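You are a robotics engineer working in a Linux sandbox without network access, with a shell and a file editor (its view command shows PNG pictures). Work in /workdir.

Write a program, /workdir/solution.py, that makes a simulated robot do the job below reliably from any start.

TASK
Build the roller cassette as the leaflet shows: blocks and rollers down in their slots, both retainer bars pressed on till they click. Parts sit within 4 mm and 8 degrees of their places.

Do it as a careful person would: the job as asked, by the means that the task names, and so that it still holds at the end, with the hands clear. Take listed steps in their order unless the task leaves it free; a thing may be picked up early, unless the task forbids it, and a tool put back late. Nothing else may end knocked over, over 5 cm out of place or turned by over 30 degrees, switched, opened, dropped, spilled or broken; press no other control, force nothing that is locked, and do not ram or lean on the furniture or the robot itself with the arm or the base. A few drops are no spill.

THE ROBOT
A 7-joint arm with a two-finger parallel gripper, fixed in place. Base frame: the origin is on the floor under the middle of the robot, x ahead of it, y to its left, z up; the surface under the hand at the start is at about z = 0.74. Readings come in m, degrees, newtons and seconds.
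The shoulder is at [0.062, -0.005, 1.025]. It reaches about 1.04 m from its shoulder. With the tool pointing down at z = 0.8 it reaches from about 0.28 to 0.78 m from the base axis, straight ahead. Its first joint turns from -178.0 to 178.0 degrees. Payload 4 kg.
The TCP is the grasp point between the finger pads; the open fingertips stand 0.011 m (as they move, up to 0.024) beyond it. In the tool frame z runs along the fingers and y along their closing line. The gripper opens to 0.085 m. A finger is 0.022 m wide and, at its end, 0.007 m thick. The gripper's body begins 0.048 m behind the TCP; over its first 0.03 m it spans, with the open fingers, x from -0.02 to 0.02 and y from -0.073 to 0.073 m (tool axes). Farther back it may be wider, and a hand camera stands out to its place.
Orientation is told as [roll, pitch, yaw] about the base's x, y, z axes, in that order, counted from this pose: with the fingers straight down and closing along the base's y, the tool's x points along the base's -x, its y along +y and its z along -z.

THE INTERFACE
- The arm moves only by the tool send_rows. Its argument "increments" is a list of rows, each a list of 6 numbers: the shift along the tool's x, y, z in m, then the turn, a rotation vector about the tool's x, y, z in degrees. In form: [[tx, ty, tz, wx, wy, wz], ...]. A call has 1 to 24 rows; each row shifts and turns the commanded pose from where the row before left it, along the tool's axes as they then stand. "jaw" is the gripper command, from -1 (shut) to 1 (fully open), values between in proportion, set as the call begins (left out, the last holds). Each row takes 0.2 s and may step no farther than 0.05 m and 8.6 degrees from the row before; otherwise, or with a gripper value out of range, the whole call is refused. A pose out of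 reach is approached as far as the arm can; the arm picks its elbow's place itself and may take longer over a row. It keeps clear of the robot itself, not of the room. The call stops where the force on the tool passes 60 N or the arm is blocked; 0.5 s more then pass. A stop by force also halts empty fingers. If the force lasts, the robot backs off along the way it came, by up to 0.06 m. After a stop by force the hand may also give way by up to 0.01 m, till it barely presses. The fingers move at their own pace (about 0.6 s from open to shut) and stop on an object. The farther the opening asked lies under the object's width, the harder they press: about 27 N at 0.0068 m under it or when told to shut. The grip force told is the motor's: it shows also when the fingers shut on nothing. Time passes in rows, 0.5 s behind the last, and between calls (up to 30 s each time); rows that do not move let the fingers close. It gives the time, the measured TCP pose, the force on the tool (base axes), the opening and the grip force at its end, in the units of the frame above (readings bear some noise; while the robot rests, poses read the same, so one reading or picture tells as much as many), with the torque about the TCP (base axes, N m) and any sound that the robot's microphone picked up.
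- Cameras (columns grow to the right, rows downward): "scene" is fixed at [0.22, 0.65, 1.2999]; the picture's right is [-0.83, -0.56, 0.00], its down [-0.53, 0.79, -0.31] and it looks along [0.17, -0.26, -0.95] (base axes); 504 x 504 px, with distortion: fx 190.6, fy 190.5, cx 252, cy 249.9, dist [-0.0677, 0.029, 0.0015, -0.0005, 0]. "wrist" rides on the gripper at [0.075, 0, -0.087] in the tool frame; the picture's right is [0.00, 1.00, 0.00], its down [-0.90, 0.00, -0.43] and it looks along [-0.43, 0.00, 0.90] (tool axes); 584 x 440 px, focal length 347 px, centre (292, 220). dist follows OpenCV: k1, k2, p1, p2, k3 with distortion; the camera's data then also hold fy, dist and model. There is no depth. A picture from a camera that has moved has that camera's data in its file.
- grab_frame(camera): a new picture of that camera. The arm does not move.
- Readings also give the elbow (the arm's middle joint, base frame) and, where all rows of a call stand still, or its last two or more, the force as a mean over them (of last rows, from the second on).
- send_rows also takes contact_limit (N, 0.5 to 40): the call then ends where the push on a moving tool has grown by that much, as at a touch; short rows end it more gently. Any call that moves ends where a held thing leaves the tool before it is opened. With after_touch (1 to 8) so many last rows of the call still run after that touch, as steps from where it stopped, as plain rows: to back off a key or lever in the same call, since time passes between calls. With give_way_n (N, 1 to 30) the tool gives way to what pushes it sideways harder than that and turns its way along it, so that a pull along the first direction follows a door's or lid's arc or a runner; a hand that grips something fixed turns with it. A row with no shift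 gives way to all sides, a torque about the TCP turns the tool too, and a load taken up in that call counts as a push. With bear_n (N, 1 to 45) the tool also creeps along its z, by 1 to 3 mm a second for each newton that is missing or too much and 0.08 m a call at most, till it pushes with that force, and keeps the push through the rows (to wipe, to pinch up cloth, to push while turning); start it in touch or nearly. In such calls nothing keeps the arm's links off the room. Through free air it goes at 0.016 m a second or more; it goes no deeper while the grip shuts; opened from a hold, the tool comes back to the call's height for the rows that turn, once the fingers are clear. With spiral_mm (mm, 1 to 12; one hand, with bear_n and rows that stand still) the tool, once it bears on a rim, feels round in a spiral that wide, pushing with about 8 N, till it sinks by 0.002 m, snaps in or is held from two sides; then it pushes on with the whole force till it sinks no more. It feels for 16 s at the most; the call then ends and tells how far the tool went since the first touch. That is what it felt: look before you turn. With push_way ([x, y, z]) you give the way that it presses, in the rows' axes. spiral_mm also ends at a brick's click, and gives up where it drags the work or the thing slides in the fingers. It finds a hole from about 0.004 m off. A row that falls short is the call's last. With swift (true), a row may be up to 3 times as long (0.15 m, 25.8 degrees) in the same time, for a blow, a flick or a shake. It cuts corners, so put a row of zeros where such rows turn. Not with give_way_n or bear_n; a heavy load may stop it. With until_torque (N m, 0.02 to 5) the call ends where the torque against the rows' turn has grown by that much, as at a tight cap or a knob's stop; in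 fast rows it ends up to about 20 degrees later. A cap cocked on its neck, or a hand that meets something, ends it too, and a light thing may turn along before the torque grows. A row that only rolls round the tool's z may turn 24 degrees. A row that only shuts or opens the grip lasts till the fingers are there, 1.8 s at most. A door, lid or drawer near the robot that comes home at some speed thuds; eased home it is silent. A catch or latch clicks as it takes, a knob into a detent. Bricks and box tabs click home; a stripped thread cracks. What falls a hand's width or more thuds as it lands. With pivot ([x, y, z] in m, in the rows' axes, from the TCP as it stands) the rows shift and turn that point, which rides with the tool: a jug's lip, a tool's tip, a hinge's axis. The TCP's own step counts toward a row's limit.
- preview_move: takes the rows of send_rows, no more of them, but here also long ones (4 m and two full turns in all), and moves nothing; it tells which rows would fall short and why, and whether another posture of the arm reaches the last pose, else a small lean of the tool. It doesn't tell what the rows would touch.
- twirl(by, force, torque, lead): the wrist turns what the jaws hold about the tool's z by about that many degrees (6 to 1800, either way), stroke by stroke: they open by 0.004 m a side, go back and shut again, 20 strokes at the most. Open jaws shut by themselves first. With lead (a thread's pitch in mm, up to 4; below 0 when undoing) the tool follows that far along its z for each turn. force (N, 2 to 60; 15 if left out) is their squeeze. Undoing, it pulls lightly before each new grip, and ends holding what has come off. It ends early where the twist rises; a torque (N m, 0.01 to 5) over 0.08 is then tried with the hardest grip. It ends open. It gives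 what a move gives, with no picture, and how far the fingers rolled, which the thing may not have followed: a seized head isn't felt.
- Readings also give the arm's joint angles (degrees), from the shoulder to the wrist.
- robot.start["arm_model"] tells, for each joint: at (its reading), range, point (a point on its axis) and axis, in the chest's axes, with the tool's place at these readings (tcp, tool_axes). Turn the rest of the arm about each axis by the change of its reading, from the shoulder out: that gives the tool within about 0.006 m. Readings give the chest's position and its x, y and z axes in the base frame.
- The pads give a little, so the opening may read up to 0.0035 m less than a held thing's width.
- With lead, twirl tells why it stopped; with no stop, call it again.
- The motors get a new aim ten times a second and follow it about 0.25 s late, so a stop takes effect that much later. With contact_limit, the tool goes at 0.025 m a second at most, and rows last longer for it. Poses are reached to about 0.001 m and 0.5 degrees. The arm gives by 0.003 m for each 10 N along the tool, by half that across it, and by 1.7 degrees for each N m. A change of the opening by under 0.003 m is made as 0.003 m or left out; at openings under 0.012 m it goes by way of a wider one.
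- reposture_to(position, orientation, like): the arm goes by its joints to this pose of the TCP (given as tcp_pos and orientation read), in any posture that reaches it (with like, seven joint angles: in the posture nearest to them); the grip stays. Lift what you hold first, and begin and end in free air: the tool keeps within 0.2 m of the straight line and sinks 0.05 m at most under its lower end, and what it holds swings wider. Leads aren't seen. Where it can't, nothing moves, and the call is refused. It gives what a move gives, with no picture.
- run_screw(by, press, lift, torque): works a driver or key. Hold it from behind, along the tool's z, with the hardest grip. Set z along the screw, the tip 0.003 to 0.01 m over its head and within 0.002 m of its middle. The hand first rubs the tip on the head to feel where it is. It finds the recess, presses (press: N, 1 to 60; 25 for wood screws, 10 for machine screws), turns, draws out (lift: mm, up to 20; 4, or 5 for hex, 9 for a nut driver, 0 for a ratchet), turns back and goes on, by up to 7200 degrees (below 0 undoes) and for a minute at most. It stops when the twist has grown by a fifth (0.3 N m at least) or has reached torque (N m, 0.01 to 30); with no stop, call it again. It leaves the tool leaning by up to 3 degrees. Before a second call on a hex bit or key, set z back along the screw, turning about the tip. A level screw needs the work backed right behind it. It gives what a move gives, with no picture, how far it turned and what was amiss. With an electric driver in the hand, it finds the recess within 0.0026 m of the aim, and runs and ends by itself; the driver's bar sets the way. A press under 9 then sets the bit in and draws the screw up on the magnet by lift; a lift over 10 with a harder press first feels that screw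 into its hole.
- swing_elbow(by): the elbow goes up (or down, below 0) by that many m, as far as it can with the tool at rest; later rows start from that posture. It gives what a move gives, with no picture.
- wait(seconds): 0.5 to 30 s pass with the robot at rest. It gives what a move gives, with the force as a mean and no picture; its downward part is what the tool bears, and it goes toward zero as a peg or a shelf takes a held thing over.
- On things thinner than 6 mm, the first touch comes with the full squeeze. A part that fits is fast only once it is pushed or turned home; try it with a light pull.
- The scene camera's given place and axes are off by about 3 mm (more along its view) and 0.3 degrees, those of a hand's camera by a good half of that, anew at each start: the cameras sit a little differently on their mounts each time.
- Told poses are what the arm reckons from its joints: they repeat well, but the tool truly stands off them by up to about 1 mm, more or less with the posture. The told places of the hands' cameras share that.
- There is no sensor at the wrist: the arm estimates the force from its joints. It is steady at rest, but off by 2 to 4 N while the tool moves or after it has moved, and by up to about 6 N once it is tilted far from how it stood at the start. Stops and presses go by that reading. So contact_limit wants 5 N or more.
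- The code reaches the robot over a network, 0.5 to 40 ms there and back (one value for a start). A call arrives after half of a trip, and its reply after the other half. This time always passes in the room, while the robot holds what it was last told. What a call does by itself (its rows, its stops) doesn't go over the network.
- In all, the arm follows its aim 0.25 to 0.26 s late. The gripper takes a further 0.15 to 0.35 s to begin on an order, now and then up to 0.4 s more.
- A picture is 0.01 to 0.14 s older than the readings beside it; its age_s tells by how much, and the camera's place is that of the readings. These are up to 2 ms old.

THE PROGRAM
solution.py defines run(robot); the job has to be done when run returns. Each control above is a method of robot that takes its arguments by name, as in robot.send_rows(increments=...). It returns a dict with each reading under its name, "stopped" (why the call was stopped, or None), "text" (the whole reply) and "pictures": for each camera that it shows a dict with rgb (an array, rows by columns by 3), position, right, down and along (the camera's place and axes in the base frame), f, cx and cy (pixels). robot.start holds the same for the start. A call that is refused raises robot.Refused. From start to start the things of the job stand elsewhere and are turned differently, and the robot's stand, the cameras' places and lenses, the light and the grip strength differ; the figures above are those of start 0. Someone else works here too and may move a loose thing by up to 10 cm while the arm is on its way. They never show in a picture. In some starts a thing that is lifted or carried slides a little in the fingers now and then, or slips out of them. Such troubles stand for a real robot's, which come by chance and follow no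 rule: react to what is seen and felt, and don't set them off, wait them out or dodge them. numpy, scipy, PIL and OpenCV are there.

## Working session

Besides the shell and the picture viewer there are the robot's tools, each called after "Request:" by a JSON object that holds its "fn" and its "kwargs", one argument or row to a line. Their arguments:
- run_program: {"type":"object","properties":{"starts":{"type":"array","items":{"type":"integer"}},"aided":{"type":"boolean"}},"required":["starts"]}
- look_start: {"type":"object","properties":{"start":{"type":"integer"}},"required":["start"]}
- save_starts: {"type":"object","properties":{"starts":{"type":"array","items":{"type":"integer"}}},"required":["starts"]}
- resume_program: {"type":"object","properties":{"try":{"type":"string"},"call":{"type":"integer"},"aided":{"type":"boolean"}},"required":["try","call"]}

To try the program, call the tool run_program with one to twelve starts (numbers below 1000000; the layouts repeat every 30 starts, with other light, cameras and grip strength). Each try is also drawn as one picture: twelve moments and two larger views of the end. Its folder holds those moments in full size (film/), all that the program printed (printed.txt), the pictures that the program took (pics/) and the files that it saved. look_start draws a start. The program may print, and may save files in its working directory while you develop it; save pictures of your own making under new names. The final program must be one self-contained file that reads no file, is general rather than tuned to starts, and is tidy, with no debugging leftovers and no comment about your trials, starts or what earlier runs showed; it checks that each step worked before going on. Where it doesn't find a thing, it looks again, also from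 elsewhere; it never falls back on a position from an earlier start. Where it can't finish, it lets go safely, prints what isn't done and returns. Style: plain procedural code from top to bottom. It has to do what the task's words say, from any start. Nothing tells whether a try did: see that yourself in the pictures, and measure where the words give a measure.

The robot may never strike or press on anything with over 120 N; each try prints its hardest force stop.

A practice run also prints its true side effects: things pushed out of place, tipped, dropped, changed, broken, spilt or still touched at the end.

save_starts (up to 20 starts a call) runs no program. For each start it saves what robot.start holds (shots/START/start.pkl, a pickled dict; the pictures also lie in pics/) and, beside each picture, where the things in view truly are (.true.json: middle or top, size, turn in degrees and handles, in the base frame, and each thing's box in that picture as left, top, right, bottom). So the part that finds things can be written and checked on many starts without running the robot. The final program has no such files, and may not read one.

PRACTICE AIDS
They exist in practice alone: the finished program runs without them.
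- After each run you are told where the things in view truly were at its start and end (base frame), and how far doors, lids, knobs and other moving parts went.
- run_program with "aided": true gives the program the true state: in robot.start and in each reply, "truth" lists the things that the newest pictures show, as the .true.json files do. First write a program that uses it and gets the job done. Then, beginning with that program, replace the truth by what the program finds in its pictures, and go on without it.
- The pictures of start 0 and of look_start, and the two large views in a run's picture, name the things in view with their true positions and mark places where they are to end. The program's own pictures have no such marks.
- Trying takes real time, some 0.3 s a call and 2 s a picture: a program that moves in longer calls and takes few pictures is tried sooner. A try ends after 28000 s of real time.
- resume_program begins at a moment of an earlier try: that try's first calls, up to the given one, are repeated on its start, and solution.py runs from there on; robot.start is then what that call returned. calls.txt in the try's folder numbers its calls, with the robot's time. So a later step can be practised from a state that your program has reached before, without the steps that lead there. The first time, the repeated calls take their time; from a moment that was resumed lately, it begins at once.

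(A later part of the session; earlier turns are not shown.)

Request:
{"fn": "run_program", "kwargs": {
  "starts": [4,20,9,13],
  "aided": true
}}

```text
start 4: the program ran to its end; ended at 476 s after 241 calls; force stops 0; side effects: none; picture: runs/030_start4/film.png
truly, at the start (base frame, m): cassette frame middle [0.335, 0.455, 0.787], turned 101.0 degrees; low bearing block middle [0.532, 0.381, 0.747], turned 79.0 degrees; low bearing block middle [0.575, 0.188, 0.747], turned -77.0 degrees; low bearing block middle [0.478, 0.189, 0.747], turned -95.0 degrees; low bearing block middle [0.458, 0.132, 0.747], turned 126.0 degrees; tall bearing block middle [0.169, 0.402, 0.753], turned 77.0 degrees; tall bearing block middle [0.673, 0.431, 0.753], turned 85.0 degrees; tall bearing block middle [0.418, 0.583, 0.753], turned 167.0 degrees; tall bearing block middle [0.625, 0.374, 0.753], turned -120.0 degrees; metal roller middle [0.08, 0.601, 0.77], turned -38.0 degrees; rubber roller middle [0.111, 0.641, 0.77], turned -38.0 degrees; metal roller middle [0.142, 0.68, 0.77], turned -38.0 degrees; rubber roller middle [0.173, 0.719, 0.77], turned -38.0 degrees; adhesive roll middle [0.21, 0.766, 0.77], turned -38.0 degrees; retainer bar middle [0.6, 0.093, 0.749], turned 143.0 degrees; retainer bar middle [0.557, 0.272, 0.749], turned -74.0 degrees
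truly, at the end (base frame, m): cassette frame middle [0.335, 0.455, 0.787], turned 101.0 degrees; low bearing block middle [0.53, 0.39, 0.747], turned 82.0 degrees; low bearing block middle [0.575, 0.188, 0.747], turned -77.0 degrees; low bearing block middle [0.478, 0.189, 0.747], turned -95.0 degrees; low bearing block middle [0.458, 0.132, 0.747], turned 126.0 degrees; tall bearing block middle [0.169, 0.402, 0.753], turned 77.0 degrees; tall bearing block middle [0.673, 0.431, 0.753], turned 85.0 degrees; tall bearing block middle [0.418, 0.583, 0.753], turned 167.0 degrees; tall bearing block middle [0.625, 0.374, 0.753], turned -120.0 degrees; metal roller middle [0.08, 0.601, 0.77], turned -38.0 degrees; rubber roller middle [0.111, 0.641, 0.77], turned -38.0 degrees; metal roller middle [0.142, 0.68, 0.77], turned -38.0 degrees; rubber roller middle [0.173, 0.719, 0.77], turned -38.0 degrees; adhesive roll middle [0.21, 0.766, 0.77], turned -38.0 degrees; retainer bar middle [0.352, 0.372, 0.835], turned 101.0 degrees; retainer bar middle [0.319, 0.538, 0.835], turned -79.0 degrees
The cassette is built.

start 20: the program ran to its end; ended at 733 s after 362 calls; force stops 0; side effects: none; picture: runs/030_start20/film.png
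truly, at the start (base frame, m): cassette frame middle [0.374, 0.37, 0.787], turned -40.0 degrees; low bearing block middle [0.415, 0.19, 0.747], turned 135.0 degrees; low bearing block middle [0.447, 0.153, 0.747], turned 109.0 degrees; low bearing block middle [0.527, 0.214, 0.747], turned 10.0 degrees; low bearing block middle [0.652, 0.031, 0.747], turned -41.0 degrees; tall bearing block middle [0.623, 0.115, 0.753], turned 55.0 degrees; tall bearing block middle [0.689, 0.069, 0.753], turned 118.0 degrees; tall bearing block middle [0.473, 0.244, 0.753], turned -99.0 degrees; tall bearing block middle [0.567, 0.011, 0.753], turned -60.0 degrees; metal roller middle [0.104, 0.468, 0.77], turned -48.0 degrees; rubber roller middle [0.141, 0.502, 0.77], turned -48.0 degrees; metal roller middle [0.178, 0.536, 0.77], turned -48.0 degrees; rubber roller middle [0.215, 0.569, 0.77], turned -48.0 degrees; adhesive roll middle [0.259, 0.61, 0.77], turned -48.0 degrees; retainer bar middle [0.549, 0.064, 0.749], turned 132.0 degrees; retainer bar middle [0.591, 0.334, 0.749], turned 54.0 degrees
truly, at the end (base frame, m): cassette frame middle [0.374, 0.37, 0.787], turned -40.0 degrees; low bearing block middle [0.415, 0.19, 0.747], turned 135.0 degrees; low bearing block middle [0.527, 0.214, 0.747], turned 10.0 degrees; low bearing block middle [0.652, 0.031, 0.747], turned -41.0 degrees; tall bearing block middle [0.623, 0.115, 0.753], turned 55.0 degrees; tall bearing block middle [0.689, 0.069, 0.753], turned 118.0 degrees; metal roller middle [0.104, 0.468, 0.77], turned -48.0 degrees; rubber roller middle [0.141, 0.502, 0.77], turned -48.0 degrees; metal roller middle [0.178, 0.536, 0.77], turned -48.0 degrees; rubber roller middle [0.215, 0.569, 0.77], turned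 -48.0 degrees; adhesive roll middle [0.259, 0.61, 0.77], turned -48.0 degrees; retainer bar middle [0.439, 0.316, 0.835], turned 140.0 degrees; retainer bar middle [0.309, 0.425, 0.835], turned -40.0 degrees; roller cradle middle [0.185, 0.542, 0.756], turned -48.0 degrees; leaflet middle [0.516, 0.619, 0.873], turned -44.0 degrees
The cassette is built.

start 9: the program ran to its end; ended at 317 s after 196 calls; force stops 0; side effects: none; picture: runs/030_start9/film.png
truly, at the start (base frame, m): cassette frame middle [0.405, 0.409, 0.787], turned 164.0 degrees; low bearing block middle [0.531, 0.129, 0.747], turned -40.0 degrees; low bearing block middle [0.791, 0.142, 0.747], turned -20.0 degrees; low bearing block middle [0.583, 0.442, 0.747], turned 174.0 degrees; low bearing block middle [0.653, 0.401, 0.747], turned 54.0 degrees; tall bearing block middle [0.521, 0.548, 0.753], turned -128.0 degrees; tall bearing block middle [0.422, 0.176, 0.753], turned -112.0 degrees; tall bearing block middle [0.655, 0.166, 0.753], turned 86.0 degrees; tall bearing block middle [0.676, 0.358, 0.753], turned 4.0 degrees; metal roller middle [0.127, 0.573, 0.77], turned -48.0 degrees; rubber roller middle [0.164, 0.606, 0.77], turned -48.0 degrees; metal roller middle [0.201, 0.64, 0.77], turned -48.0 degrees; rubber roller middle [0.238, 0.674, 0.77], turned -48.0 degrees; adhesive roll middle [0.282, 0.714, 0.77], turned -48.0 degrees; retainer bar middle [0.578, 0.266, 0.749], turned -45.0 degrees; retainer bar middle [0.595, 0.125, 0.749], turned 44.0 degrees
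truly, at the end (base frame, m): cassette frame middle [0.405, 0.409, 0.787], turned 164.0 degrees; low bearing block middle [0.531, 0.129, 0.747], turned -40.0 degrees; low bearing block middle [0.791, 0.142, 0.747], turned -20.0 degrees; low bearing block middle [0.583, 0.442, 0.747], turned 174.0 degrees; low bearing block middle [0.653, 0.401, 0.747], turned 54.0 degrees; tall bearing block middle [0.521, 0.548, 0.753], turned -128.0 degrees; tall bearing block middle [0.655, 0.166, 0.753], turned 86.0 degrees; tall bearing block middle [0.676, 0.358, 0.753], turned 4.0 degrees; metal roller middle [0.127, 0.573, 0.77], turned -48.0 degrees; rubber roller middle [0.164, 0.606, 0.77], turned -48.0 degrees; metal roller middle [0.201, 0.64, 0.77], turned -48.0 degrees; rubber roller middle [0.238, 0.674, 0.77], turned -48.0 degrees; adhesive roll middle [0.282, 0.714, 0.77], turned -48.0 degrees; retainer bar middle [0.487, 0.385, 0.835], turned -16.0 degrees; retainer bar middle [0.324, 0.433, 0.835], turned -16.0 degrees; roller cradle middle [0.208, 0.646, 0.756], turned -48.0 degrees
The cassette is built.

start 13: the program ran to its end; ended at 629 s after 312 calls; force stops 0; side effects: none; picture: runs/030_start13/film.png
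truly, at the start (base frame, m): cassette frame middle [0.363, 0.341, 0.787], turned -125.0 degrees; low bearing block middle [0.846, 0.011, 0.747], turned -100.0 degrees; low bearing block middle [0.441, 0.093, 0.747], turned 141.0 degrees; low bearing block middle [0.36, 0.171, 0.747], turned -24.0 degrees; low bearing block middle [0.587, -0.011, 0.747], turned 39.0 degrees; tall bearing block middle [0.646, 0.283, 0.753], turned 159.0 degrees; tall bearing block middle [0.465, 0.15, 0.753], turned -147.0 degrees; tall bearing block middle [0.54, 0.29, 0.753], turned -13.0 degrees; tall bearing block middle [0.586, 0.074, 0.753], turned -39.0 degrees; metal roller middle [0.166, 0.426, 0.77], turned -33.0 degrees; rubber roller middle [0.193, 0.468, 0.77], turned -33.0 degrees; metal roller middle [0.221, 0.51, 0.77], turned -33.0 degrees; rubber roller middle [0.248, 0.552, 0.77], turned -33.0 degrees; adhesive roll middle [0.281, 0.602, 0.77], turned -33.0 degrees; retainer bar middle [0.562, 0.406, 0.749], turned -95.0 degrees; retainer bar middle [0.683, 0.212, 0.749], turned 87.0 degrees
truly, at the end (base frame, m): cassette frame middle [0.363, 0.341, 0.787], turned -125.0 degrees; low bearing block middle [0.846, 0.011, 0.747], turned -100.0 degrees; low bearing block middle [0.441, 0.093, 0.747], turned 141.0 degrees; low bearing block middle [0.36, 0.171, 0.747], turned -24.0 degrees; tall bearing block middle [0.646, 0.283, 0.753], turned 159.0 degrees; tall bearing block middle [0.465, 0.15, 0.753], turned -147.0 degrees; tall bearing block middle [0.54, 0.29, 0.753], turned -13.0 degrees; tall bearing block middle [0.586, 0.074, 0.753], turned -39.0 degrees; metal roller middle [0.166, 0.426, 0.77], turned -33.0 degrees; rubber roller middle [0.193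, 0.468, 0.77], turned -33.0 degrees; metal roller middle [0.221, 0.51, 0.77], turned -33.0 degrees; rubber roller middle [0.248, 0.552, 0.77], turned -33.0 degrees; adhesive roll middle [0.281, 0.602, 0.77], turned -33.0 degrees; retainer bar middle [0.412, 0.411, 0.835], turned -125.0 degrees; retainer bar middle [0.315, 0.272, 0.835], turned 55.0 degrees; roller cradle middle [0.226, 0.518, 0.756], turned -33.0 degrees
The cassette is built.
```

```bash
cd /workdir && for s in 4 20 9 13; do echo == $s; awk '/ take /{f=1} f' runs/030_start$s/log.txt | grep  "take \|INJECT\|FAILED\|FALLEN\|NEW\|GONE\|sits\|DROPP\|insert \|note_fallen" | grep -v "look " | cut -c1-110 | sed 's/retainer bar//' | head -40; done
```

```text
== 4
 take  (0.5581 0.2744 0.7385 y105.6) up1.0 r0.569 ax0 p0 r0 tw-13
    INJECT flip  4.127535433081974
 take  (0.5669 0.2905 0.7385 y46.2) up1.0 r0.584 ax0 p55 r0 tw-141
 take  (0.6022 0.0917 0.7383 y143.1) up1.0 r0.550 ax0 p0 r0 tw43
 insert  (-0.0850 0.0000 0.0860 y0.0) r0.473
    sits=1  q0.73 d[-0.1 0.2 0.0 -0.0 -0.0 -0.2]
 take  (0.5683 0.2903 0.7565 y-148.7) up-1.0 r0.586 ax0 p-35 r0 tw53
    GONE  (0.5683 0.2903 0.7565 y-148.7)
 TAKE FAILED
    note_fallen 46.0s
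    FALLEN  (0.5182 0.3236 0.7451 y49.7) [0.5258 0.3285 0.7451] up0.0 q0.74 ev90
 take  (0.5182 0.3236 0.7451 y49.7) up0.0 r0.561 ax1 p0 r0 tw-2
 take  (0.5674 0.0802 0.7385 y-101.9) up1.0 r0.514 ax0 p0 r0 tw-21
    INJECT flip  4.406291901507586
 take  (0.5678 0.0802 0.7385 y-11.5) up1.0 r0.514 ax0 p55 r0 tw-144
    DROPPED in travel put_down (0.5679 0.1057 0.9031 y60.7) gap0.0 thud stopped in row 12: the held thing left
    note_fallen 43.4s
    NEW  (0.5067 0.0324 0.7384 y154.7) up1.0 q0.73
 take  (0.5075 0.0311 0.7385 y154.7) up1.0 r0.449 ax0 p0 r0 tw61
 insert  (0.0850 0.0000 0.0860 y0.0) r0.600
    sits=1  q0.69 d[-0.0 0.5 -0.0 -0.0 -0.0 0.0]
== 20
 take  (0.5928 0.3346 0.7386 y53.8) up1.0 r0.629 ax0 p0 r0 tw-68
    INJECT flip  4.685634127029598
 take  (0.6293 0.2353 0.7385 y38.8) up1.0 r0.616 ax0 p55 r0 tw-136
 take  (0.5492 0.0637 0.7385 y131.8) up1.0 r0.493 ax0 p0 r0 tw34
 insert  (-0.0850 0.0000 0.0860 y0.0) r0.494
    sits=1  q0.67 d[0.2 0.3 -0.0 -0.0 0.0 0.0]
 take  (0.6295 0.2366 0.7565 y-155.9) up-1.0 r0.617 ax0 p-35 r0 tw-56
    GONE  (0.6295 0.2366 0.7565 y-155.9)
 TAKE FAILED
    note_fallen 38.3s
    FALLEN  (0.6102 0.2811 0.7570 y23.8) [0.6103 0.2811 0.7480] up-1.0 q0.81 ev64
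 take  (0.6102 0.2811 0.7571 y23.9) up-1.0 r0.618 ax0 p-35 r0 tw-57
    note_fallen 40.1s
    FALLEN  (0.6463 0.2450 0.7473 y-26.5) [0.6377 0.2423 0.7471] up-0.0 q0.56 ev72
 take  (0.6463 0.2450 0.7473 y-26.5) up-0.0 r0.635 ax2 p0 r0 tw83
 take  (0.6381 0.2368 0.7465 y-85.7) up-0.0 r0.625 ax1 p0 r0 tw159
 take  (0.6294 0.2365 0.7385 y92.4) up1.0 r0.617 ax0 p0 r0 tw-20
    INJECT flip  5.6083767082000495
 take  (0.6294 0.2357 0.7385 y32.5) up1.0 r0.616 ax0 p55 r0 tw-134
 take  (0.6294 0.2363 0.7565 y-147.5) up-1.0 r0.616 ax0 p-35 r0 tw60
    GONE  (0.6294 0.2363 0.7565 y-147.5)
 TAKE FAILED
    note_fallen 38.3s [0.607 0.271] [0.607 0.271]
    NEW  (0.6062 0.2726 0.7385 y33.9) up1.0 q0.44
 take  (0.6070 0.2713 0.7386 y32.6) up1.0 r0.610 ax0 p0 r0 tw-84
 TAKE FAILED
 take  (0.6075 0.2712 0.7569 y-147.7) up-1.0 r0.611 ax0 p-35 r0 tw58
 take  (0.6301 0.2368 0.7385 y32.2) up1.0 r0.617 ax0 p0 r0 tw-80
    GONE  (0.6301 0.2368 0.7385 y32.2)
    NEW  (0.6177 0.2563 0.7386 y32.0) up1.0 q0.60
 TAKE FAILED
 take  (0.6177 0.2563 0.7386 y32.0) up1.0 r0.614 ax0 p0 r0 tw-83
 insert  (0.0850 0.0000 0.0860 y0.0) r0.493
    sits=1  q0.63 d[-0.5 0.4 -0.0 -0.0 -0.0 -0.2]
== 9
 take  (0.5789 0.2663 0.7386 y134.8) up1.0 r0.583 ax0 p0 r0 tw18
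    INJECT flip  200.15349089057355
 take  (0.6632 0.2644 0.7385 y164.5) up1.0 r0.659 ax0 p0 r0 tw51
 take  (0.6635 0.2643 0.7385 y164.5) up1.0 r0.659 ax0 p0 r0 tw51
 insert  (-0.0850 0.0000 0.0860 y0.0) r0.577
    sits=1  q0.69 d[0.2 0.2 -0.0 -0.0 0.0 -0.1]
 take  (0.5965 0.1255 0.7385 y43.7) up1.0 r0.551 ax0 p0 r0 tw-59
    INJECT flip  200.0
 take  (0.6136 0.2640 0.7385 y28.7) up1.0 r0.613 ax0 p0 r0 tw-87
 take  (0.6142 0.2646 0.7385 y28.7) up1.0 r0.614 ax0 p0 r0 tw93
 insert  (0.0850 0.0000 0.0860 y180.0) r0.507
    sits=1  q0.63 d[-0.2 0.1 -0.0 -0.0 0.0 0.0]
== 13
 take  (0.5586 0.4061 0.7385 y84.7) up1.0 r0.643 ax0 p0 r0 tw-44
    INJECT flip  4.24921103704911
 take  (0.7087 0.0444 0.7385 y40.5) up1.0 r0.650 ax0 p55 r0 tw-142
 take  (0.6806 0.2131 0.7386 y87.4) up1.0 r0.656 ax0 p0 r0 tw-22
 insert  (-0.0850 0.0000 0.0860 y0.0) r0.371
    sits=1  q0.58 d[-0.8 -0.0 -0.0 0.0 0.0 -0.1]
 take  (0.7185 0.0357 0.7565 y-139.5) up-1.0 r0.659 ax0 p-35 r0 tw74
    GONE  (0.7185 0.0357 0.7565 y-139.5)
 TAKE FAILED
    note_fallen 42.1s
    FALLEN  (0.6913 0.0688 0.7555 y41.8) [0.6914 0.0689 0.7465] up-1.0 q0.78 ev66
 take  (0.6913 0.0688 0.7555 y41.8) up-1.0 r0.635 ax0 p-35 r0 tw63
 take  (0.7185 0.0445 0.7385 y-153.2) up1.0 r0.660 ax0 p0 r0 tw113
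    GONE  (0.7185 0.0445 0.7385 y-153.2)
    NEW  (0.7009 0.0825 0.7381 y27.9) up1.0 q0.70
 TAKE FAILED
 take  (0.7009 0.0825 0.7381 y27.9) up1.0 r0.646 ax0 p0 r0 tw-69
    INJECT flip  2.984063165732664
 take  (0.6986 0.1348 0.7385 y28.1) up1.0 r0.653 ax0 p55 r0 tw-130
 take  (0.6992 0.1356 0.7565 y-121.6) up-1.0 r0.653 ax0 p-35 r0 tw74
    GONE  (0.6992 0.1356 0.7565 y-121.6)
    NEW  (0.6669 0.1541 0.7387 y59.9) up1.0 q0.47
 TAKE FAILED
 take  (0.6669 0.1541 0.7387 y59.9) up1.0 r0.626 ax0 p0 r0 tw-44
 TAKE FAILED
 take  (0.6595 0.1597 0.7564 y-119.6) up-1.0 r0.620 ax0 p-35 r0 tw65
 take  (0.7183 0.0453 0.7385 y15.2) up1.0 r0.660 ax0 p0 r0 tw101
    GONE  (0.7183 0.0453 0.7385 y15.2)
    NEW  (0.7103 0.0758 0.7380 y17.5) up1.0 q0.60
 TAKE FAILED
 take  (0.7103 0.0758 0.7380 y17.5) up1.0 r0.655 ax0 p0 r0 tw101
 insert  (0.0850 0.0000 0.0860 y0.0) r0.540
    sits=1  q0.61 d[0.2 0.2 0.0 -0.0 0.0 0.1]
```

```bash
cd /workdir; ls; wc -l src/*.py dbg.py; tail -60 dbg.py
```

```text
build.sh
dbg.py
dev.py
e1.py
ed.py
ev.sh
f1.py
f2.py
f3.py
f4.py
f5.py
geo.py
lib0.py
m.py
m2.py
m3.py
pics
runs
shots
solution.py
src
src_v1
st.py
start0
t0.py
t1.py
t10.py
t11.py
t12.py
t13.py
t14.py
t15.py
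t16.py
t17.py
t18.py
t19.py
t2.py
t20.py
t21.py
t22.py
t23.py
t24.py
t25.py
t26.py
t27.py
t28.py
t29.py
t3.py
t30.py
t31.py
t32.py
t33.py
t34.py
t35.py
t36.py
t37.py
t38.py
t39.py
t4.py
t40.py
t41.py
t42.py
t43.py
t44.py
t45.py
t46.py
t47.py
t48.py
t5.py
t6.py
t7.py
t8.py
t9.py
t_cal.py
t_scene.py
tmp
tools_m.py
  250 src/a_geometry.py
  260 src/b_vision.py
  294 src/b_vision2.py
  232 src/c_motion.py
  295 src/d_know.py
  245 src/e_plan.py
  244 src/f_handle.py
  197 dbg.py
 2017 total
_rng = [None]; _dropped = {}
def _inject(job, who, poses, outer):
    if _rng[0] is None: _rng[0] = np.random.default_rng(int(job.robot.start['pictures']['wrist']['rgb'].sum()) % 100000 + SEED)
    rng, kind = _rng[0], job.held.kind
    chance = INJECT.get(kind, 0) * (1 if who == 'travel' else 0.12 if who == 'move' else 0)
    if _dropped.get(kind, 0) >= MOST or rng.random() >= chance: return
    _dropped[kind] = _dropped.get(kind, 0) + 1
    k = int(rng.integers(0, len(poses))) + 1
    near = [i + 1 for i, T in enumerate(poses) if (abs(apply(inverse(job.frame.pose), T[:3, 3])[:2]) < [.135, .085]).all()]
    if near and rng.random() < .25: k = near[int(rng.integers(0, len(near)))]
    for a in range(0, k, 24):
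        if not send(job, poses[a:min(k, a + 24)]): return
    print('    INJECT drop', kind, 'in', who, outer, _f(job.tool))
    send(job, [job.aim], jaw=jaw_for(job.held.width + 0.008)); send(job, [job.aim] * 2)
    send(job, [job.aim], jaw=-1)
    print('    DROPPED (injected)')
    raise Dropped
_ins2 = insert
_mode_rng = np.random.default_rng(5); _did = []
def insert(job, seat):
    kind = job.held.kind
    if _rng[0] is None: _rng[0] = np.random.default_rng(int(job.robot.start['pictures']['wrist']['rgb'].sum()) % 100000 + SEED)
    rng = _rng[0]
    if MODE == 2 and len(job.placed) not in _did and family(kind) == 'block':
        _did.append(len(job.placed))
        where = pose(rng.uniform(-.1, .1), rng.uniform(-.055, .055), 0.135, rng.uniform(-40, 40)) @ pose(yaw=heading(seat[:3, 0]))
        travel(job, within_reach(job, job.frame.pose @ where @ inverse(job.held.offset)))
        print('    INJECT drop', kind, _f(job.tool), _f(where))
        send(job, [job.aim], jaw=jaw_for(job.held.width + 0.008)); send(job, [job.aim] * 2); send(job, [job.aim], jaw=-1)
        raise Dropped
    if MODE == 1 and len(job.placed) not in _did and family(kind) == 'roller':
        _did.append(len(job.placed))
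        s = rng.choice([-1, 1])
        where = pose(s * (0.085 + rng.uniform(0.005, 0.05)), rng.uniform(-.03, .03), 0.13, rng.uniform(-30, 30)) @ pose(yaw=heading(seat[:3, 0]))
        travel(job, within_reach(job, job.frame.pose @ where @ inverse(job.held.offset)))
        print('    INJECT drop', kind, _f(job.tool))
        send(job, [job.aim], jaw=jaw_for(job.held.width + 0.008)); send(job, [job.aim] * 2); send(job, [job.aim], jaw=-1)
        raise Dropped
    if MODE and len(job.placed) not in _did and family(kind) == 'bar':
        _did.append(len(job.placed))
        global is_upright, tipping_plans
        keep = is_upright, tipping_plans
        def flips(job, part):
            ways = [SimpleNamespace(part=part, grip=g, seat=None, cost=pick_cost(job, part, g), rest=turned(part.pose, tip * g.side * part.pose[:3, g.axis], part.pose[:3, 3]))
                    for p, tip in ((55, -110), (65, -110)) for g in grips(part, [p], shifts=(-20, 0, 20))]
            return [w for w in ways if w.cost < np.inf]
        is_upright, tipping_plans = (lambda part: part.pose[2, 2] < -.75), flips
        try:
            put_down(job, laid_down(job, in_hand(job)[0]).pose); part = job.loose[-1]
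            plan = plan_for_table(job, part)
            print('    INJECT flip', kind, plan and plan.cost)
            if plan and take(job, part, plan.grip): put_down(job, plan.rest)
        finally: is_upright, tipping_plans = keep
        return False
    return _ins2(job, seat)
_steps = steps
def steps():
    return _steps()[:6] + _steps()[-2:] if MODE == 1 else _steps()[-2:] + _steps()[:0] if MODE == 3 else _steps()[:10] if MODE else _steps()
MODE = 3
INJECT = {}; SEED = 1; MOST = 2
```

```bash
cd /workdir; cat src/a_geometry.py src/b_vision.py
```

```text
"""Builds the roller cassette in the leaflet's order: low blocks, metal rollers, tall blocks,
rubber rollers, the adhesive roll and the two retainer bars.

Things are found by fitting edge models to the hand camera's pictures. Poses are 4 x 4 matrices
in metres, angles are degrees, and the shapes are given in millimetres. A block's x runs along
its notch, a bar's y along its length, and the x of a roller or the frame along the roller axis.
"""
from contextlib import suppress
from functools import cache
from itertools import islice, product
from types import SimpleNamespace

import cv2
import numpy as np
from scipy.fft import fft2, ifft2
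from scipy.ndimage import gaussian_filter
from scipy.spatial import ConvexHull
from scipy.spatial.transform import Rotation

MM = 0.001
SIDES = (-1, 1)


# ---------------------------------------------------------------- poses

def pose(x=0.0, y=0.0, z=0.0, yaw=0.0, pitch=0.0, roll=0.0):
    T = np.eye(4)
    T[:3, :3] = Rotation.from_euler("xyz", [roll, pitch, yaw], degrees=True).as_matrix()
    T[:3, 3] = x, y, z
    return T


def screw(step):
    """The pose for a shift and a rotation vector in degrees."""
    T = pose(*step[:3])
    T[:3, :3] = Rotation.from_rotvec(step[3:], degrees=True).as_matrix()
    return T


def step_between(A, B):
    """The shift and rotation vector, in A's axes, that lead to B."""
    D = inverse(A) @ B
    return np.r_[D[:3, 3], Rotation.from_matrix(D[:3, :3]).as_rotvec(degrees=True)]


def inverse(T):
    return np.linalg.inv(T)


def apply(T, points):
    return np.asarray(points) @ T[:3, :3].T + T[:3, 3]


def norm(v):
    return np.linalg.norm(v, axis=-1)


def unit(v):
    return np.asarray(v) / max(norm(v), 1e-12)


def angle_between(a, b):
    return np.degrees(np.arctan2(norm(np.cross(a, b)), np.dot(a, b)))


def wrap(angle):
    return (angle + 180) % 360 - 180


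def heading(v):
    return np.degrees(np.arctan2(v[1], v[0]))


def turned(T, rotation, point):
    """The pose, turned about a point by a rotation vector in the base's axes."""
    return pose(*point) @ screw(np.r_[0, 0, 0, rotation]) @ pose(*-np.asarray(point)) @ T


def rotation_onto(a, b):
    """The rotation vector that turns one direction onto another."""
    return Rotation.align_vectors([b], [a])[0].as_rotvec(degrees=True)


def apart(A, B):
    """The distance between two poses, seen from above."""
    return norm(A[:2, 3] - B[:2, 3])


DOWN = pose(pitch=180)


# ---------------------------------------------------------------- shapes

def slab(x, y, z, top_x=None, top_y=None):
    """The corners of a box, whose top may be narrowed to a chamfer."""
    rings = ((x, y, z[0]), (top_x or x, top_y or y, z[1]))
    return MM * np.array([[sorted(xs)[i], sorted(ys)[j], height] for xs, ys, height in rings
                          for i, j in ((0, 0), (1, 0), (1, 1), (0, 1))])


def ring(x, radius, count):
    angles = np.arange(count) * 2 * np.pi / count
    return np.c_[np.full(count, x), radius * np.cos(angles), radius * np.sin(angles)]


def faces_of(corners):
    return np.unique(ConvexHull(corners).equations.round(7), axis=0)


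def outside_by(solids, points):
    """How far each point lies outside the nearest of some convex solids."""
    return np.min([(points @ f[:, :3].T + f[:, 3]).max(1) for f in solids], axis=0)


def solid_model(hulls, **edges):
    """A thing made of convex hulls, with the box round it."""
    low, high = np.concatenate(hulls).min(0), np.concatenate(hulls).max(0)
    return SimpleNamespace(hulls=hulls, solids=[faces_of(hull) for hull in hulls], low=low, high=high,
                           box=np.c_[np.r_[np.eye(3), -np.eye(3)], np.r_[-high, low]], **edges)


def build_model(slabs=(), rods=(), spacing=1.5, pins=(), most=1000):
    """A thing made of slabs and of rods along x (from, to, radius), with at most so many points on each edge."""
    spacing, rods = spacing * MM, np.array(rods) * MM
    hulls = list(slabs) + [np.r_[ring(a, r, 16), ring(b, r, 16)] for a, b, r in rods]
    solids = [faces_of(hull) for hull in hulls]
    points, tangents = [], []
    for corners, i in product(slabs, range(4)):
        for a, b in (corners[[i, (i + 1) % 4]], corners[[i + 4, (i + 1) % 4 + 4]], corners[[i, i + 4]]):
            count = min(int(norm(b - a) / spacing + 0.3), most)
            points += [a + (b - a) * (k + 0.5) / count for k in range(count)]
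            tangents += [(b - a) / norm(b - a)] * count
    for a, b, radius in rods:
        for x in (a, b):
            rim = ring(x, radius, int(2 * np.pi * radius / spacing))
            points += list(rim)
            tangents += list(np.cross([1, 0, 0], rim) / radius)
    points, tangents = np.array(points), np.array(tangents)
    # Seams where two solids meet flush, and buried edges, don't show.
    u = np.cross(tangents, [0.31, 0.57, 0.76])
    u /= norm(u)[:, None]
    v = np.cross(tangents, u)
    filled = sum(outside_by(solids, points + 0.1 * MM * (u * np.cos(a) + v * np.sin(a))) < 0
                 for a in np.arange(24) * np.pi / 12)
    shown = (abs(filled - 12) > 1) & (filled < 23)
    skin = [points[::4]] + [ring(x, radius, 8) for a, b, radius in rods for x in np.arange(a, b, 4 * MM)]
    return solid_model(hulls + list(pins), rods=rods, spacing=spacing, points=points[shown], tangents=tangents[shown],
                       skin=np.concatenate(skin))


def frame_model():
    slabs = [slab((-110, 110), (-60, 60), (0, 9))]
    for s in SIDES:
        x = (80 * s, 90 * s)
        slabs.append(slab(x, (-12, 12), (9, 65.5)))
        for q in SIDES:
            slabs.append(slab(x, (12 * q, 30 * q), (9, 13.5)))
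            for a, b, foot in ((30, 50, 9), (4.35, 12, 65.5)):
                slabs.append(slab(x, (a * q, b * q), (foot, 83.5)))
                slabs.append(slab(x, (a * q, b * q), (83.5, 85.5), (81.8 * s, 88.2 * s),
                                  ((a + 1.8) * q, (b - 1.8) * q)))
    pins = [slab((82.5 * s, 87.5 * s), (37.5 * q, 42.5 * q), (85.5, 96)) for s, q in product(SIDES, SIDES)]
    return build_model(slabs, spacing=2, pins=pins)


def block_model(floor, height):
    slabs = []
    for x, half in (((-9.4, -5.25), 13), ((-5.25, 5.25), 8.65), ((5.25, 9.4), 13)):
        slabs.append(slab(x, (-half, half), (0, floor)))
        for q in SIDES:
            y = (4.3 * q, half * q)
            slabs.append(slab(x, y, (floor, height - 1.5)))
            slabs.append(slab(x, y, (height - 1.5, height), x, (5.8 * q, half * q)))
    return build_model(slabs, spacing=1.2)


def roller_model(half, radius, collar):
    return build_model(rods=[(-half, half, radius), (-97.3, 97.3, 3.8),
                             (collar - 3.2, collar, 6.3), (-collar, 3.2 - collar, 6.3)])


def bar_model():
    base, rib = slab((-8, 8), (-49.8, 49.8), (0, 11)), slab((-7.4, 7.4), (-24.6, 24.6), (11, 18))
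    return build_model([base, rib], spacing=1.2, most=16)


def cradle_model():
    slabs = [slab((-97, 97), (-132.5, 132.5), (0, 6))]
    ends = [-132.5] + [y + 4.5 * s for y in CRADLE_SEATS for s in SIDES] + [132.5]
    for s in SIDES:
        slabs.append(slab((83 * s, 91 * s), (-132.5, 132.5), (6, 26)))
        slabs += [slab((83 * s, 91 * s), ends[k:k + 2], (26, 32)) for k in range(0, len(ends), 2)]
    return build_model(slabs, spacing=3)


def leaflet_model():
    card = apply(pose(z=2 * MM, roll=60), slab((-213, 213), (0, 305), (-2, 0)))
    return build_model([card], spacing=6)


SLOTS = list(product((-0.085, 0.085), (-0.021, 0.021)))
CRADLE_SEATS = (-108.5, -58.5, -8.5, 41.5, 101.5)
FULL_CRADLE = [("adhesive roll" if y == CRADLE_SEATS[-1] else "metal roller", pose(0, y * MM, 0.030))
               for y in CRADLE_SEATS]
MODELS = {
    "frame": frame_model(),
    "cradle": cradle_model(),
    "leaflet": leaflet_model(),
    "low block": block_model(6.3, 14.2),
    "tall block": block_model(16.6, 26.3),
    "metal roller": roller_model(55, 11.85, 73.8),
    "rubber roller": roller_model(55, 11.85, 73.8),
    "adhesive roll": roller_model(52.3, 21.85, 78.5),
    "retainer bar": bar_model(),
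}


def thing(kind, T, seen_from=np.inf):
    return SimpleNamespace(kind=kind, model=MODELS[kind], pose=T, seen_from=seen_from, first_eye=None, sure=True)


def clearance(points, things):
    """The least distance between some points and some things, up to 15 mm."""
    least = 0.015
    for item in things:
        local = apply(inverse(item.pose), points)
        near = local[(local @ item.model.box[:, :3].T + item.model.box[:, 3]).max(1) < least]
        if len(near):
            least = min(least, outside_by(item.model.solids, near).min())
    return least


PALM = slab((-14.5, 14.5), (-20, 20), (-78, -48))


def fingertip(gap):
    """How far the fingertips stand beyond the TCP; they swing on an arc."""
    return np.sqrt(0.0575 ** 2 - (gap / 2 - 0.0057) ** 2) - 0.033


def finger_slabs(gap):
    """The pads, knuckles and links of both fingers, in the tool's axes."""
    y, tip = gap / 2 / MM, fingertip(gap) / MM
    slabs = []
    for s in SIDES:
        slabs.append(slab((-11, 11), (y * s, (y + 7) * s), (tip - 38, tip)))
        slabs.append(slab((-14, 14), ((y + 3) * s, (y + 32) * s), (tip - 52, tip - 5),
                          (-8, 8), ((y + 5) * s, (y + 10) * s)))
        slabs.append(slab((-20, 20), (8 * s, 68 * s), (-75, tip - 42), (-20, 20), ((y + 3) * s, (y + 31) * s)))
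    return slabs


# ---------------------------------------------------------------- pictures

def camera_pose(picture):
    T = pose(*picture["position"])
    T[:3, :3] = Rotation.from_matrix(np.c_[picture["right"], picture["down"], picture["along"]]).as_matrix()
    return T


def make_view(picture, camera, tool=None, gap=None):
    """A picture without distortion, with its place, its edge field and the part that the fingers leave free."""
    f, cx, cy = picture["f"], picture["cx"] - 0.5, picture["cy"] - 0.5
    image = picture["rgb"].astype(np.float32)
    if "dist" in picture:
        lens = np.array([[f, 0, cx], [0, picture["fy"], cy], [0, 0, 1]])
        image = cv2.undistort(image, lens, np.array(picture["dist"], float), None,
                              np.array([[f, 0, cx], [0, f, cy], [0, 0, 1]]))
    image = cv2.GaussianBlur(image, (0, 0), 0.7)
    view = SimpleNamespace(image=image, camera=camera, tool=tool, f=f, centre=np.array([cx, cy]),
                           field=edge_field(image), chance=0.3, inside=np.zeros(image.shape[:2], np.uint8))
    view.inside[4:-4, 4:-4] = 1
    fingers = np.zeros_like(view.inside)
    for corners in [] if tool is None else finger_slabs(gap):
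        outline = project(view, apply(tool, corners)).round().astype(np.int32)
        cv2.fillConvexPoly(fingers, cv2.convexHull(outline), 1)
    view.free = view.inside * (1 - cv2.dilate(fingers, np.ones((5, 5), np.uint8)))
    return view


def gradient_of(image):
    return cv2.Sobel(image, cv2.CV_32F, 1, 0) + 1j * cv2.Sobel(image, cv2.CV_32F, 0, 1)


def edge_field(image):
    """Per pixel, the edge's normal at twice its angle; clear edges have length 1, grain nearly 0."""
    gradient = gradient_of(image)
    power = norm(gradient) ** 2
    field = (gradient ** 2).sum(2) / (power + 6 * np.median(power) + 40)
    return np.dstack([field.real, field.imag]).astype(np.float32)


def altered(original, **changes):
    return SimpleNamespace(**{**vars(original), **changes})


def crisp(view):
    """The view without the soft edges of shadows and highlights."""
    sharpness = norm(gradient_of(view.image)) / np.hypot(norm(gradient_of(cv2.GaussianBlur(view.image, (0, 0), 1.5))), 1)
    return altered(view, field=view.field * np.clip((sharpness[..., None] - 1) / 0.4, 0, 1), chance=0.15)


def project(view, points):
    local = apply(inverse(view.camera), points)
    return view.centre + view.f * local[..., :2] / np.maximum(local[..., 2:], 1e-3)


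def onto_level(view, pixels, z):
    """Where the rays through some pixels meet the level z."""
    flat = (np.asarray(pixels, float) - view.centre) / view.f
    rays = np.concatenate([flat, np.ones_like(flat[..., :1])], -1) @ view.camera[:3, :3].T
    return view.camera[:3, 3] + rays * (z - view.camera[2, 3]) / np.minimum(rays[..., 2:], -1e-3)


def sample(image, pixels, how=cv2.INTER_LINEAR):
    """The image at a table of pixel positions; zero beyond its border."""
    return cv2.remap(image, pixels.astype(np.float32), None, how)


def unmasked(mask, pixels):
    return sample(mask, pixels[None], cv2.INTER_NEAREST)[0] > 0


def behind(faces, points, eye):
    """Tells which points a convex solid hides from the eye."""
    here = faces[:, :3] @ points.T + faces[:, 3:] + 0.05 * MM
    slope = faces[:, :3] @ eye[:, None] + faces[:, 3:] + 0.05 * MM - here
    crossing = -here / np.where(abs(slope) < 1e-12, 1e-12, slope)
    return np.where(slope < 0, crossing, 0).max(0).clip(0) < np.where(slope > 0, crossing, 1).min(0).clip(None, 1)


def hidden_by(model, points, eye):
    hidden = behind(model.box, points, eye)
    if hidden.any():
        hidden[hidden] = np.any([behind(faces, points[hidden], eye) for faces in model.solids], axis=0)
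    return hidden


def visible_edges(view, model, T, others=(), held=False):
    """The model's edge points that the view shows, with their pixels, normals and weights."""
    eye = apply(inverse(T), view.camera[:3, 3])
    points, tangents = [model.points], [model.tangents]
    for a, b, radius in model.rods:
        x = np.arange(a + model.spacing / 2, b, model.spacing)
        for s in SIDES:
            angle = np.arctan2(eye[2], eye[1]) + s * np.arccos(min(1, radius / norm(eye[1:])))
            points.append(np.c_[x, np.tile(radius * np.array([np.cos(angle), np.sin(angle)]), (len(x), 1))])
            tangents.append(np.tile([1.0, 0, 0], (len(x), 1)))
    points, tangents = np.concatenate(points), np.concatenate(tangents)
    world = apply(T, points)
    pixels = project(view, world)
    shown = unmasked(view.inside if held else view.free, pixels) & ~hidden_by(model, points, eye)
    for other in others:
        back = inverse(other.pose)
        shown[shown] = ~hidden_by(other.model, apply(back, world[shown]), apply(back, view.camera[:3, 3]))
    points, pixels = points[shown], pixels[shown]
    along = project(view, apply(T, points + 0.01 * model.spacing * tangents[shown])) - pixels
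    length = norm(along) + 1e-9
    return SimpleNamespace(points=points, pixels=pixels, normals=along[:, ::-1] * [-1, 1] / length[:, None],
                           weights=np.minimum(100 * length / 3, 1))


def agreement(field, edges, shifts):
    """For each shift in pixels, common or one to a point, how well the picture's edges lie along the model's."""
    if edges.weights.sum() < 5:
        return np.zeros(len(shifts))
    nx, ny = edges.normals.T
    wanted = np.c_[nx * nx - ny * ny, 2 * nx * ny] * edges.weights[:, None] / edges.weights.sum()
    return (sample(field, edges.pixels + np.reshape(shifts, (len(shifts), -1, 2))) * wanted).sum((1, 2))


def score(view, model, T, others=(), held=False):
    return agreement(view.field, visible_edges(view, model, T, others, held), [[0, 0]])[0]


def nearest_edges(image, pixels, normals, span):
    """How far along its normal the picture's edge lies from each pixel, and how strong it is."""
    steps = np.arange(-span - 1.5, span + 1.6, 0.5)
    line = pixels[:, None] + steps[None, :, None] * normals[:, None]
    sideways = (normals[:, ::-1] * [-1, 1])[:, None]
    profile = sum(sample(image, line + k * sideways, cv2.INTER_CUBIC) for k in (-1, 0, 1)) / 3
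    slope = norm(profile[:, 2:] - profile[:, :-2])
    before, here, after, steps = slope[:, :-2], slope[:, 1:-1], slope[:, 2:], steps[2:-2]
    merit = ((here >= before) & (here > after)) * np.sqrt(here) * np.exp(-0.5 * (steps / (0.6 * span)) ** 2)
    best = np.arange(len(pixels)), merit.argmax(1)
    bend = np.minimum(before[best] - 2 * here[best] + after[best], -1e-6)
    return steps[best[1]] + 0.25 * (before[best] - after[best]) / bend, here[best] * (merit[best] > 0)


def edge_marks(view, model, T, others, held, span):
    """The model's edge points in a view, with how far off the picture's edge lies and how far that is trusted."""
    marks = visible_edges(view, model, T, others, held)
    marks.view, marks.offsets, marks.trust = view, np.zeros(len(marks.points)), np.zeros(len(marks.points))
    if len(marks.points) >= 10:
        marks.offsets, strength = nearest_edges(view.image, marks.pixels, marks.normals, span)
        marks.trust = marks.weights * np.clip((strength - 2) / 10, 0, 1) ** 2
    return marks


def misses(marked, T):
    return np.concatenate([((project(m.view, apply(T, m.points)) - m.pixels) * m.normals).sum(1) - m.offsets
                           for m in marked])


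def fit(views, model, start, freedom, others=(), held=False, spans=(4, 3, 2, 1.5, 1.5)):
    """Draws a pose onto the edges in some views.

    freedom tells how far it may be expected to lie from start: mm along, then degrees about its own axes.
    """
    scale = np.array(freedom, float) * [MM, MM, MM, 1, 1, 1]
    x = np.zeros(6)
    for span in spans:
        marked = [edge_marks(view, model, start @ screw(x * scale), others, held, span) for view in views]
        trust = np.concatenate([marks.trust for marks in marked])
        for _ in range(2):
            r = misses(marked, start @ screw(x * scale))
            J = np.stack([(misses(marked, start @ screw((x + 1e-3 * e) * scale)) - r) / 1e-3 for e in np.eye(6)], 1)
            w = trust / (1 + (r / (0.3 * span)) ** 2)
            x = x - np.linalg.solve(J.T @ (J * w[:, None]) + np.eye(6), J.T @ (w * r) + x)
    return start @ screw(x * scale)


def calibrate(view, gap):
    """The camera's true place on the tool, from the edges of the wide open finger pads."""
    y = gap / 2 / MM
    lines = [((11, 6.6, -24), (11, 6.6, -13), 8), ((11, 1.53, -24), (11, 1.53, 7.5), 20),
             ((11, 2.1, -24.85), (11, 6, -24.85), 6), ((11, 2.1, 9.1), (11, 6, 9.1), 6),
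             ((-10.9, 0, -8), (-10.9, 0, 6), 12), ((11, 6.6, 4), (11, 6.6, 8), 5)]
    points, tangents = [], []
    for (a, b, count), s in product(lines, SIDES):
        a, b = (np.add(end, [0, y, 0]) * [1, s, 1] * MM for end in (a, b))
        points += list(np.linspace(a, b, count))
        tangents += [(b - a) / norm(b - a)] * count
    pads = solid_model([PALM], points=np.array(points), tangents=np.array(tangents), rods=[], spacing=2 * MM)
    shifts = MM * np.array(list(product(np.arange(-4.5, 5, 1.5), (-3, 0, 3), range(-6, 7, 2))))
    tries = [fit([view], pads, view.tool @ pose(*shift), (2, 2, 2, 0.15, 0.15, 0.15), held=True,
                 spans=(8, 6, 4, 3, 2, 1.5, 1.5)) for shift in shifts]
    seen = max(tries, key=lambda T: score(view, pads, T, held=True))
    return inverse(seen) @ view.camera, score(view, pads, seen, held=True)


# ---------------------------------------------------------------- finding the large things

def level_field(views, z, x, y):
    """The edges of some views as they would lie on the level z, over a grid."""
    total, count = 0, 0
    for view in views:
        pixels = project(view, np.dstack([x, y, np.full_like(x, z)]))
        free = sample(view.free, pixels, cv2.INTER_NEAREST)
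        field = sample(view.field, pixels)
        normal = np.sqrt(field[..., 0] + 1j * field[..., 1])
        by_y, by_x = np.gradient(pixels, axis=(0, 1))
        on_level = sum(axis * (normal.real * g[..., 0] + normal.imag * g[..., 1])
                       for axis, g in ((1, by_x), (1j, by_y)))
        total = total + free * (on_level * abs(normal) / (abs(on_level) + 1e-9)) ** 2
        count = count + free
    return gaussian_filter(total / np.maximum(count, 1), 1.3).astype(np.complex64)


def rectangle(x, y, z):
    corners = [(x[0], y[0]), (x[1], y[0]), (x[1], y[1]), (x[0], y[1])]
    return [(corners[i], corners[(i + 1) % 4], z) for i in range(4)]


def long_lines(kind, rise):
    """The outline of a bar or a roller that lies level, some mm above the table."""
    if kind == "retainer bar":
        return rectangle((-8, 8), (-49.8, 49.8), rise + 11) + rectangle((-7.4, 7.4), (-24.6, 24.6), rise + 18)
    (_, half, thick), (_, end, thin) = MODELS[kind].rods[:2] / MM
    z = rise + thick
    shafts = [((half * s, thin * q), (end * s, thin * q), z) for s, q in product(SIDES, SIDES)]
    return rectangle((-half, half), (-thick, thick), z) + shafts


# The level lines (from, to, height) by which each large thing is sought.
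SIGNATURES = {
    "frame": rectangle((-110, 110), (-60, 60), 9) + [
        line for s, q in product(SIDES, SIDES) for y, z in (((30, 50), 84), ((4, 12), 84), ((12, 30), 13))
        for line in 2 * rectangle((80 * s, 90 * s), (y[0] * q, y[1] * q), z)],
    "cradle": [((x, -132), (x, 132), 31) for x in (-91, -83, 83, 91)] + [
        line for y, r in zip(CRADLE_SEATS, (12, 12, 12, 12, 23)) for line in 2 * rectangle((-55, 55), (y - r, y + r), 31)],
    "leaflet": [((-213, y / 2), (213, y / 2), round(2 + 0.866 * y)) for y in (0, 0, 9, 92, 176, 259, 305)] + [
        ((x, y / 2 - 10), (x, y / 2 + 10), round(2 + 0.866 * y)) for x in (-213, -68, 68, 213) for y in (9, 92, 176, 259)],
}


def seek_large(views, lines, table, middle, within, yaws, count=6):
    """The likeliest poses of a pattern of lines on the table, within some distance of a point."""
    cell, size = 3.5 * MM, 64 * int((within + 0.25) / 0.112 + 0.8)
    steps = (np.arange(2 * size) - size) * cell / 2
    x, y = np.meshgrid(middle[0] + steps, middle[1] + steps)
    spectra = {z: fft2(level_field(views, table + z * MM, x, y)[::2, ::2]) for z in {z for _, _, z in lines}}
    found = []
    allowed = np.hypot(x - middle[0], y - middle[1])[::2, ::2] < within
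    for yaw in yaws:
        kernels = {z: np.zeros((size, size), np.complex64) for z in spectra}
        for a, b, z in lines:
            a, b = (complex(*end) * np.exp(1j * np.radians(yaw)) * MM / cell for end in (a, b))
            parts = int(abs(b - a) * 2) + 1
            spots = a + (b - a) * (np.arange(parts) + 0.5) / parts
            np.add.at(kernels[z], (spots.imag.round().astype(int), spots.real.round().astype(int)),
                      -(b - a) ** 2 / abs(b - a) / parts)
        votes = ifft2(sum(spectra[z] * fft2(kernels[z]).conj() for z in spectra)).real * allowed
        row, column = np.unravel_index(votes.argmax(), votes.shape)
        found.append((votes.max(), pose(middle[0] + steps[2 * column], middle[1] + steps[2 * row], table, yaw)))
    best = []
    for _, T in sorted(found, key=lambda entry: -entry[0]):
        if all(apart(T, U) > 0.01 or abs(step_between(T, U)[5]) > 8 for U in best):
            best.append(T)
    return best[:count]
```

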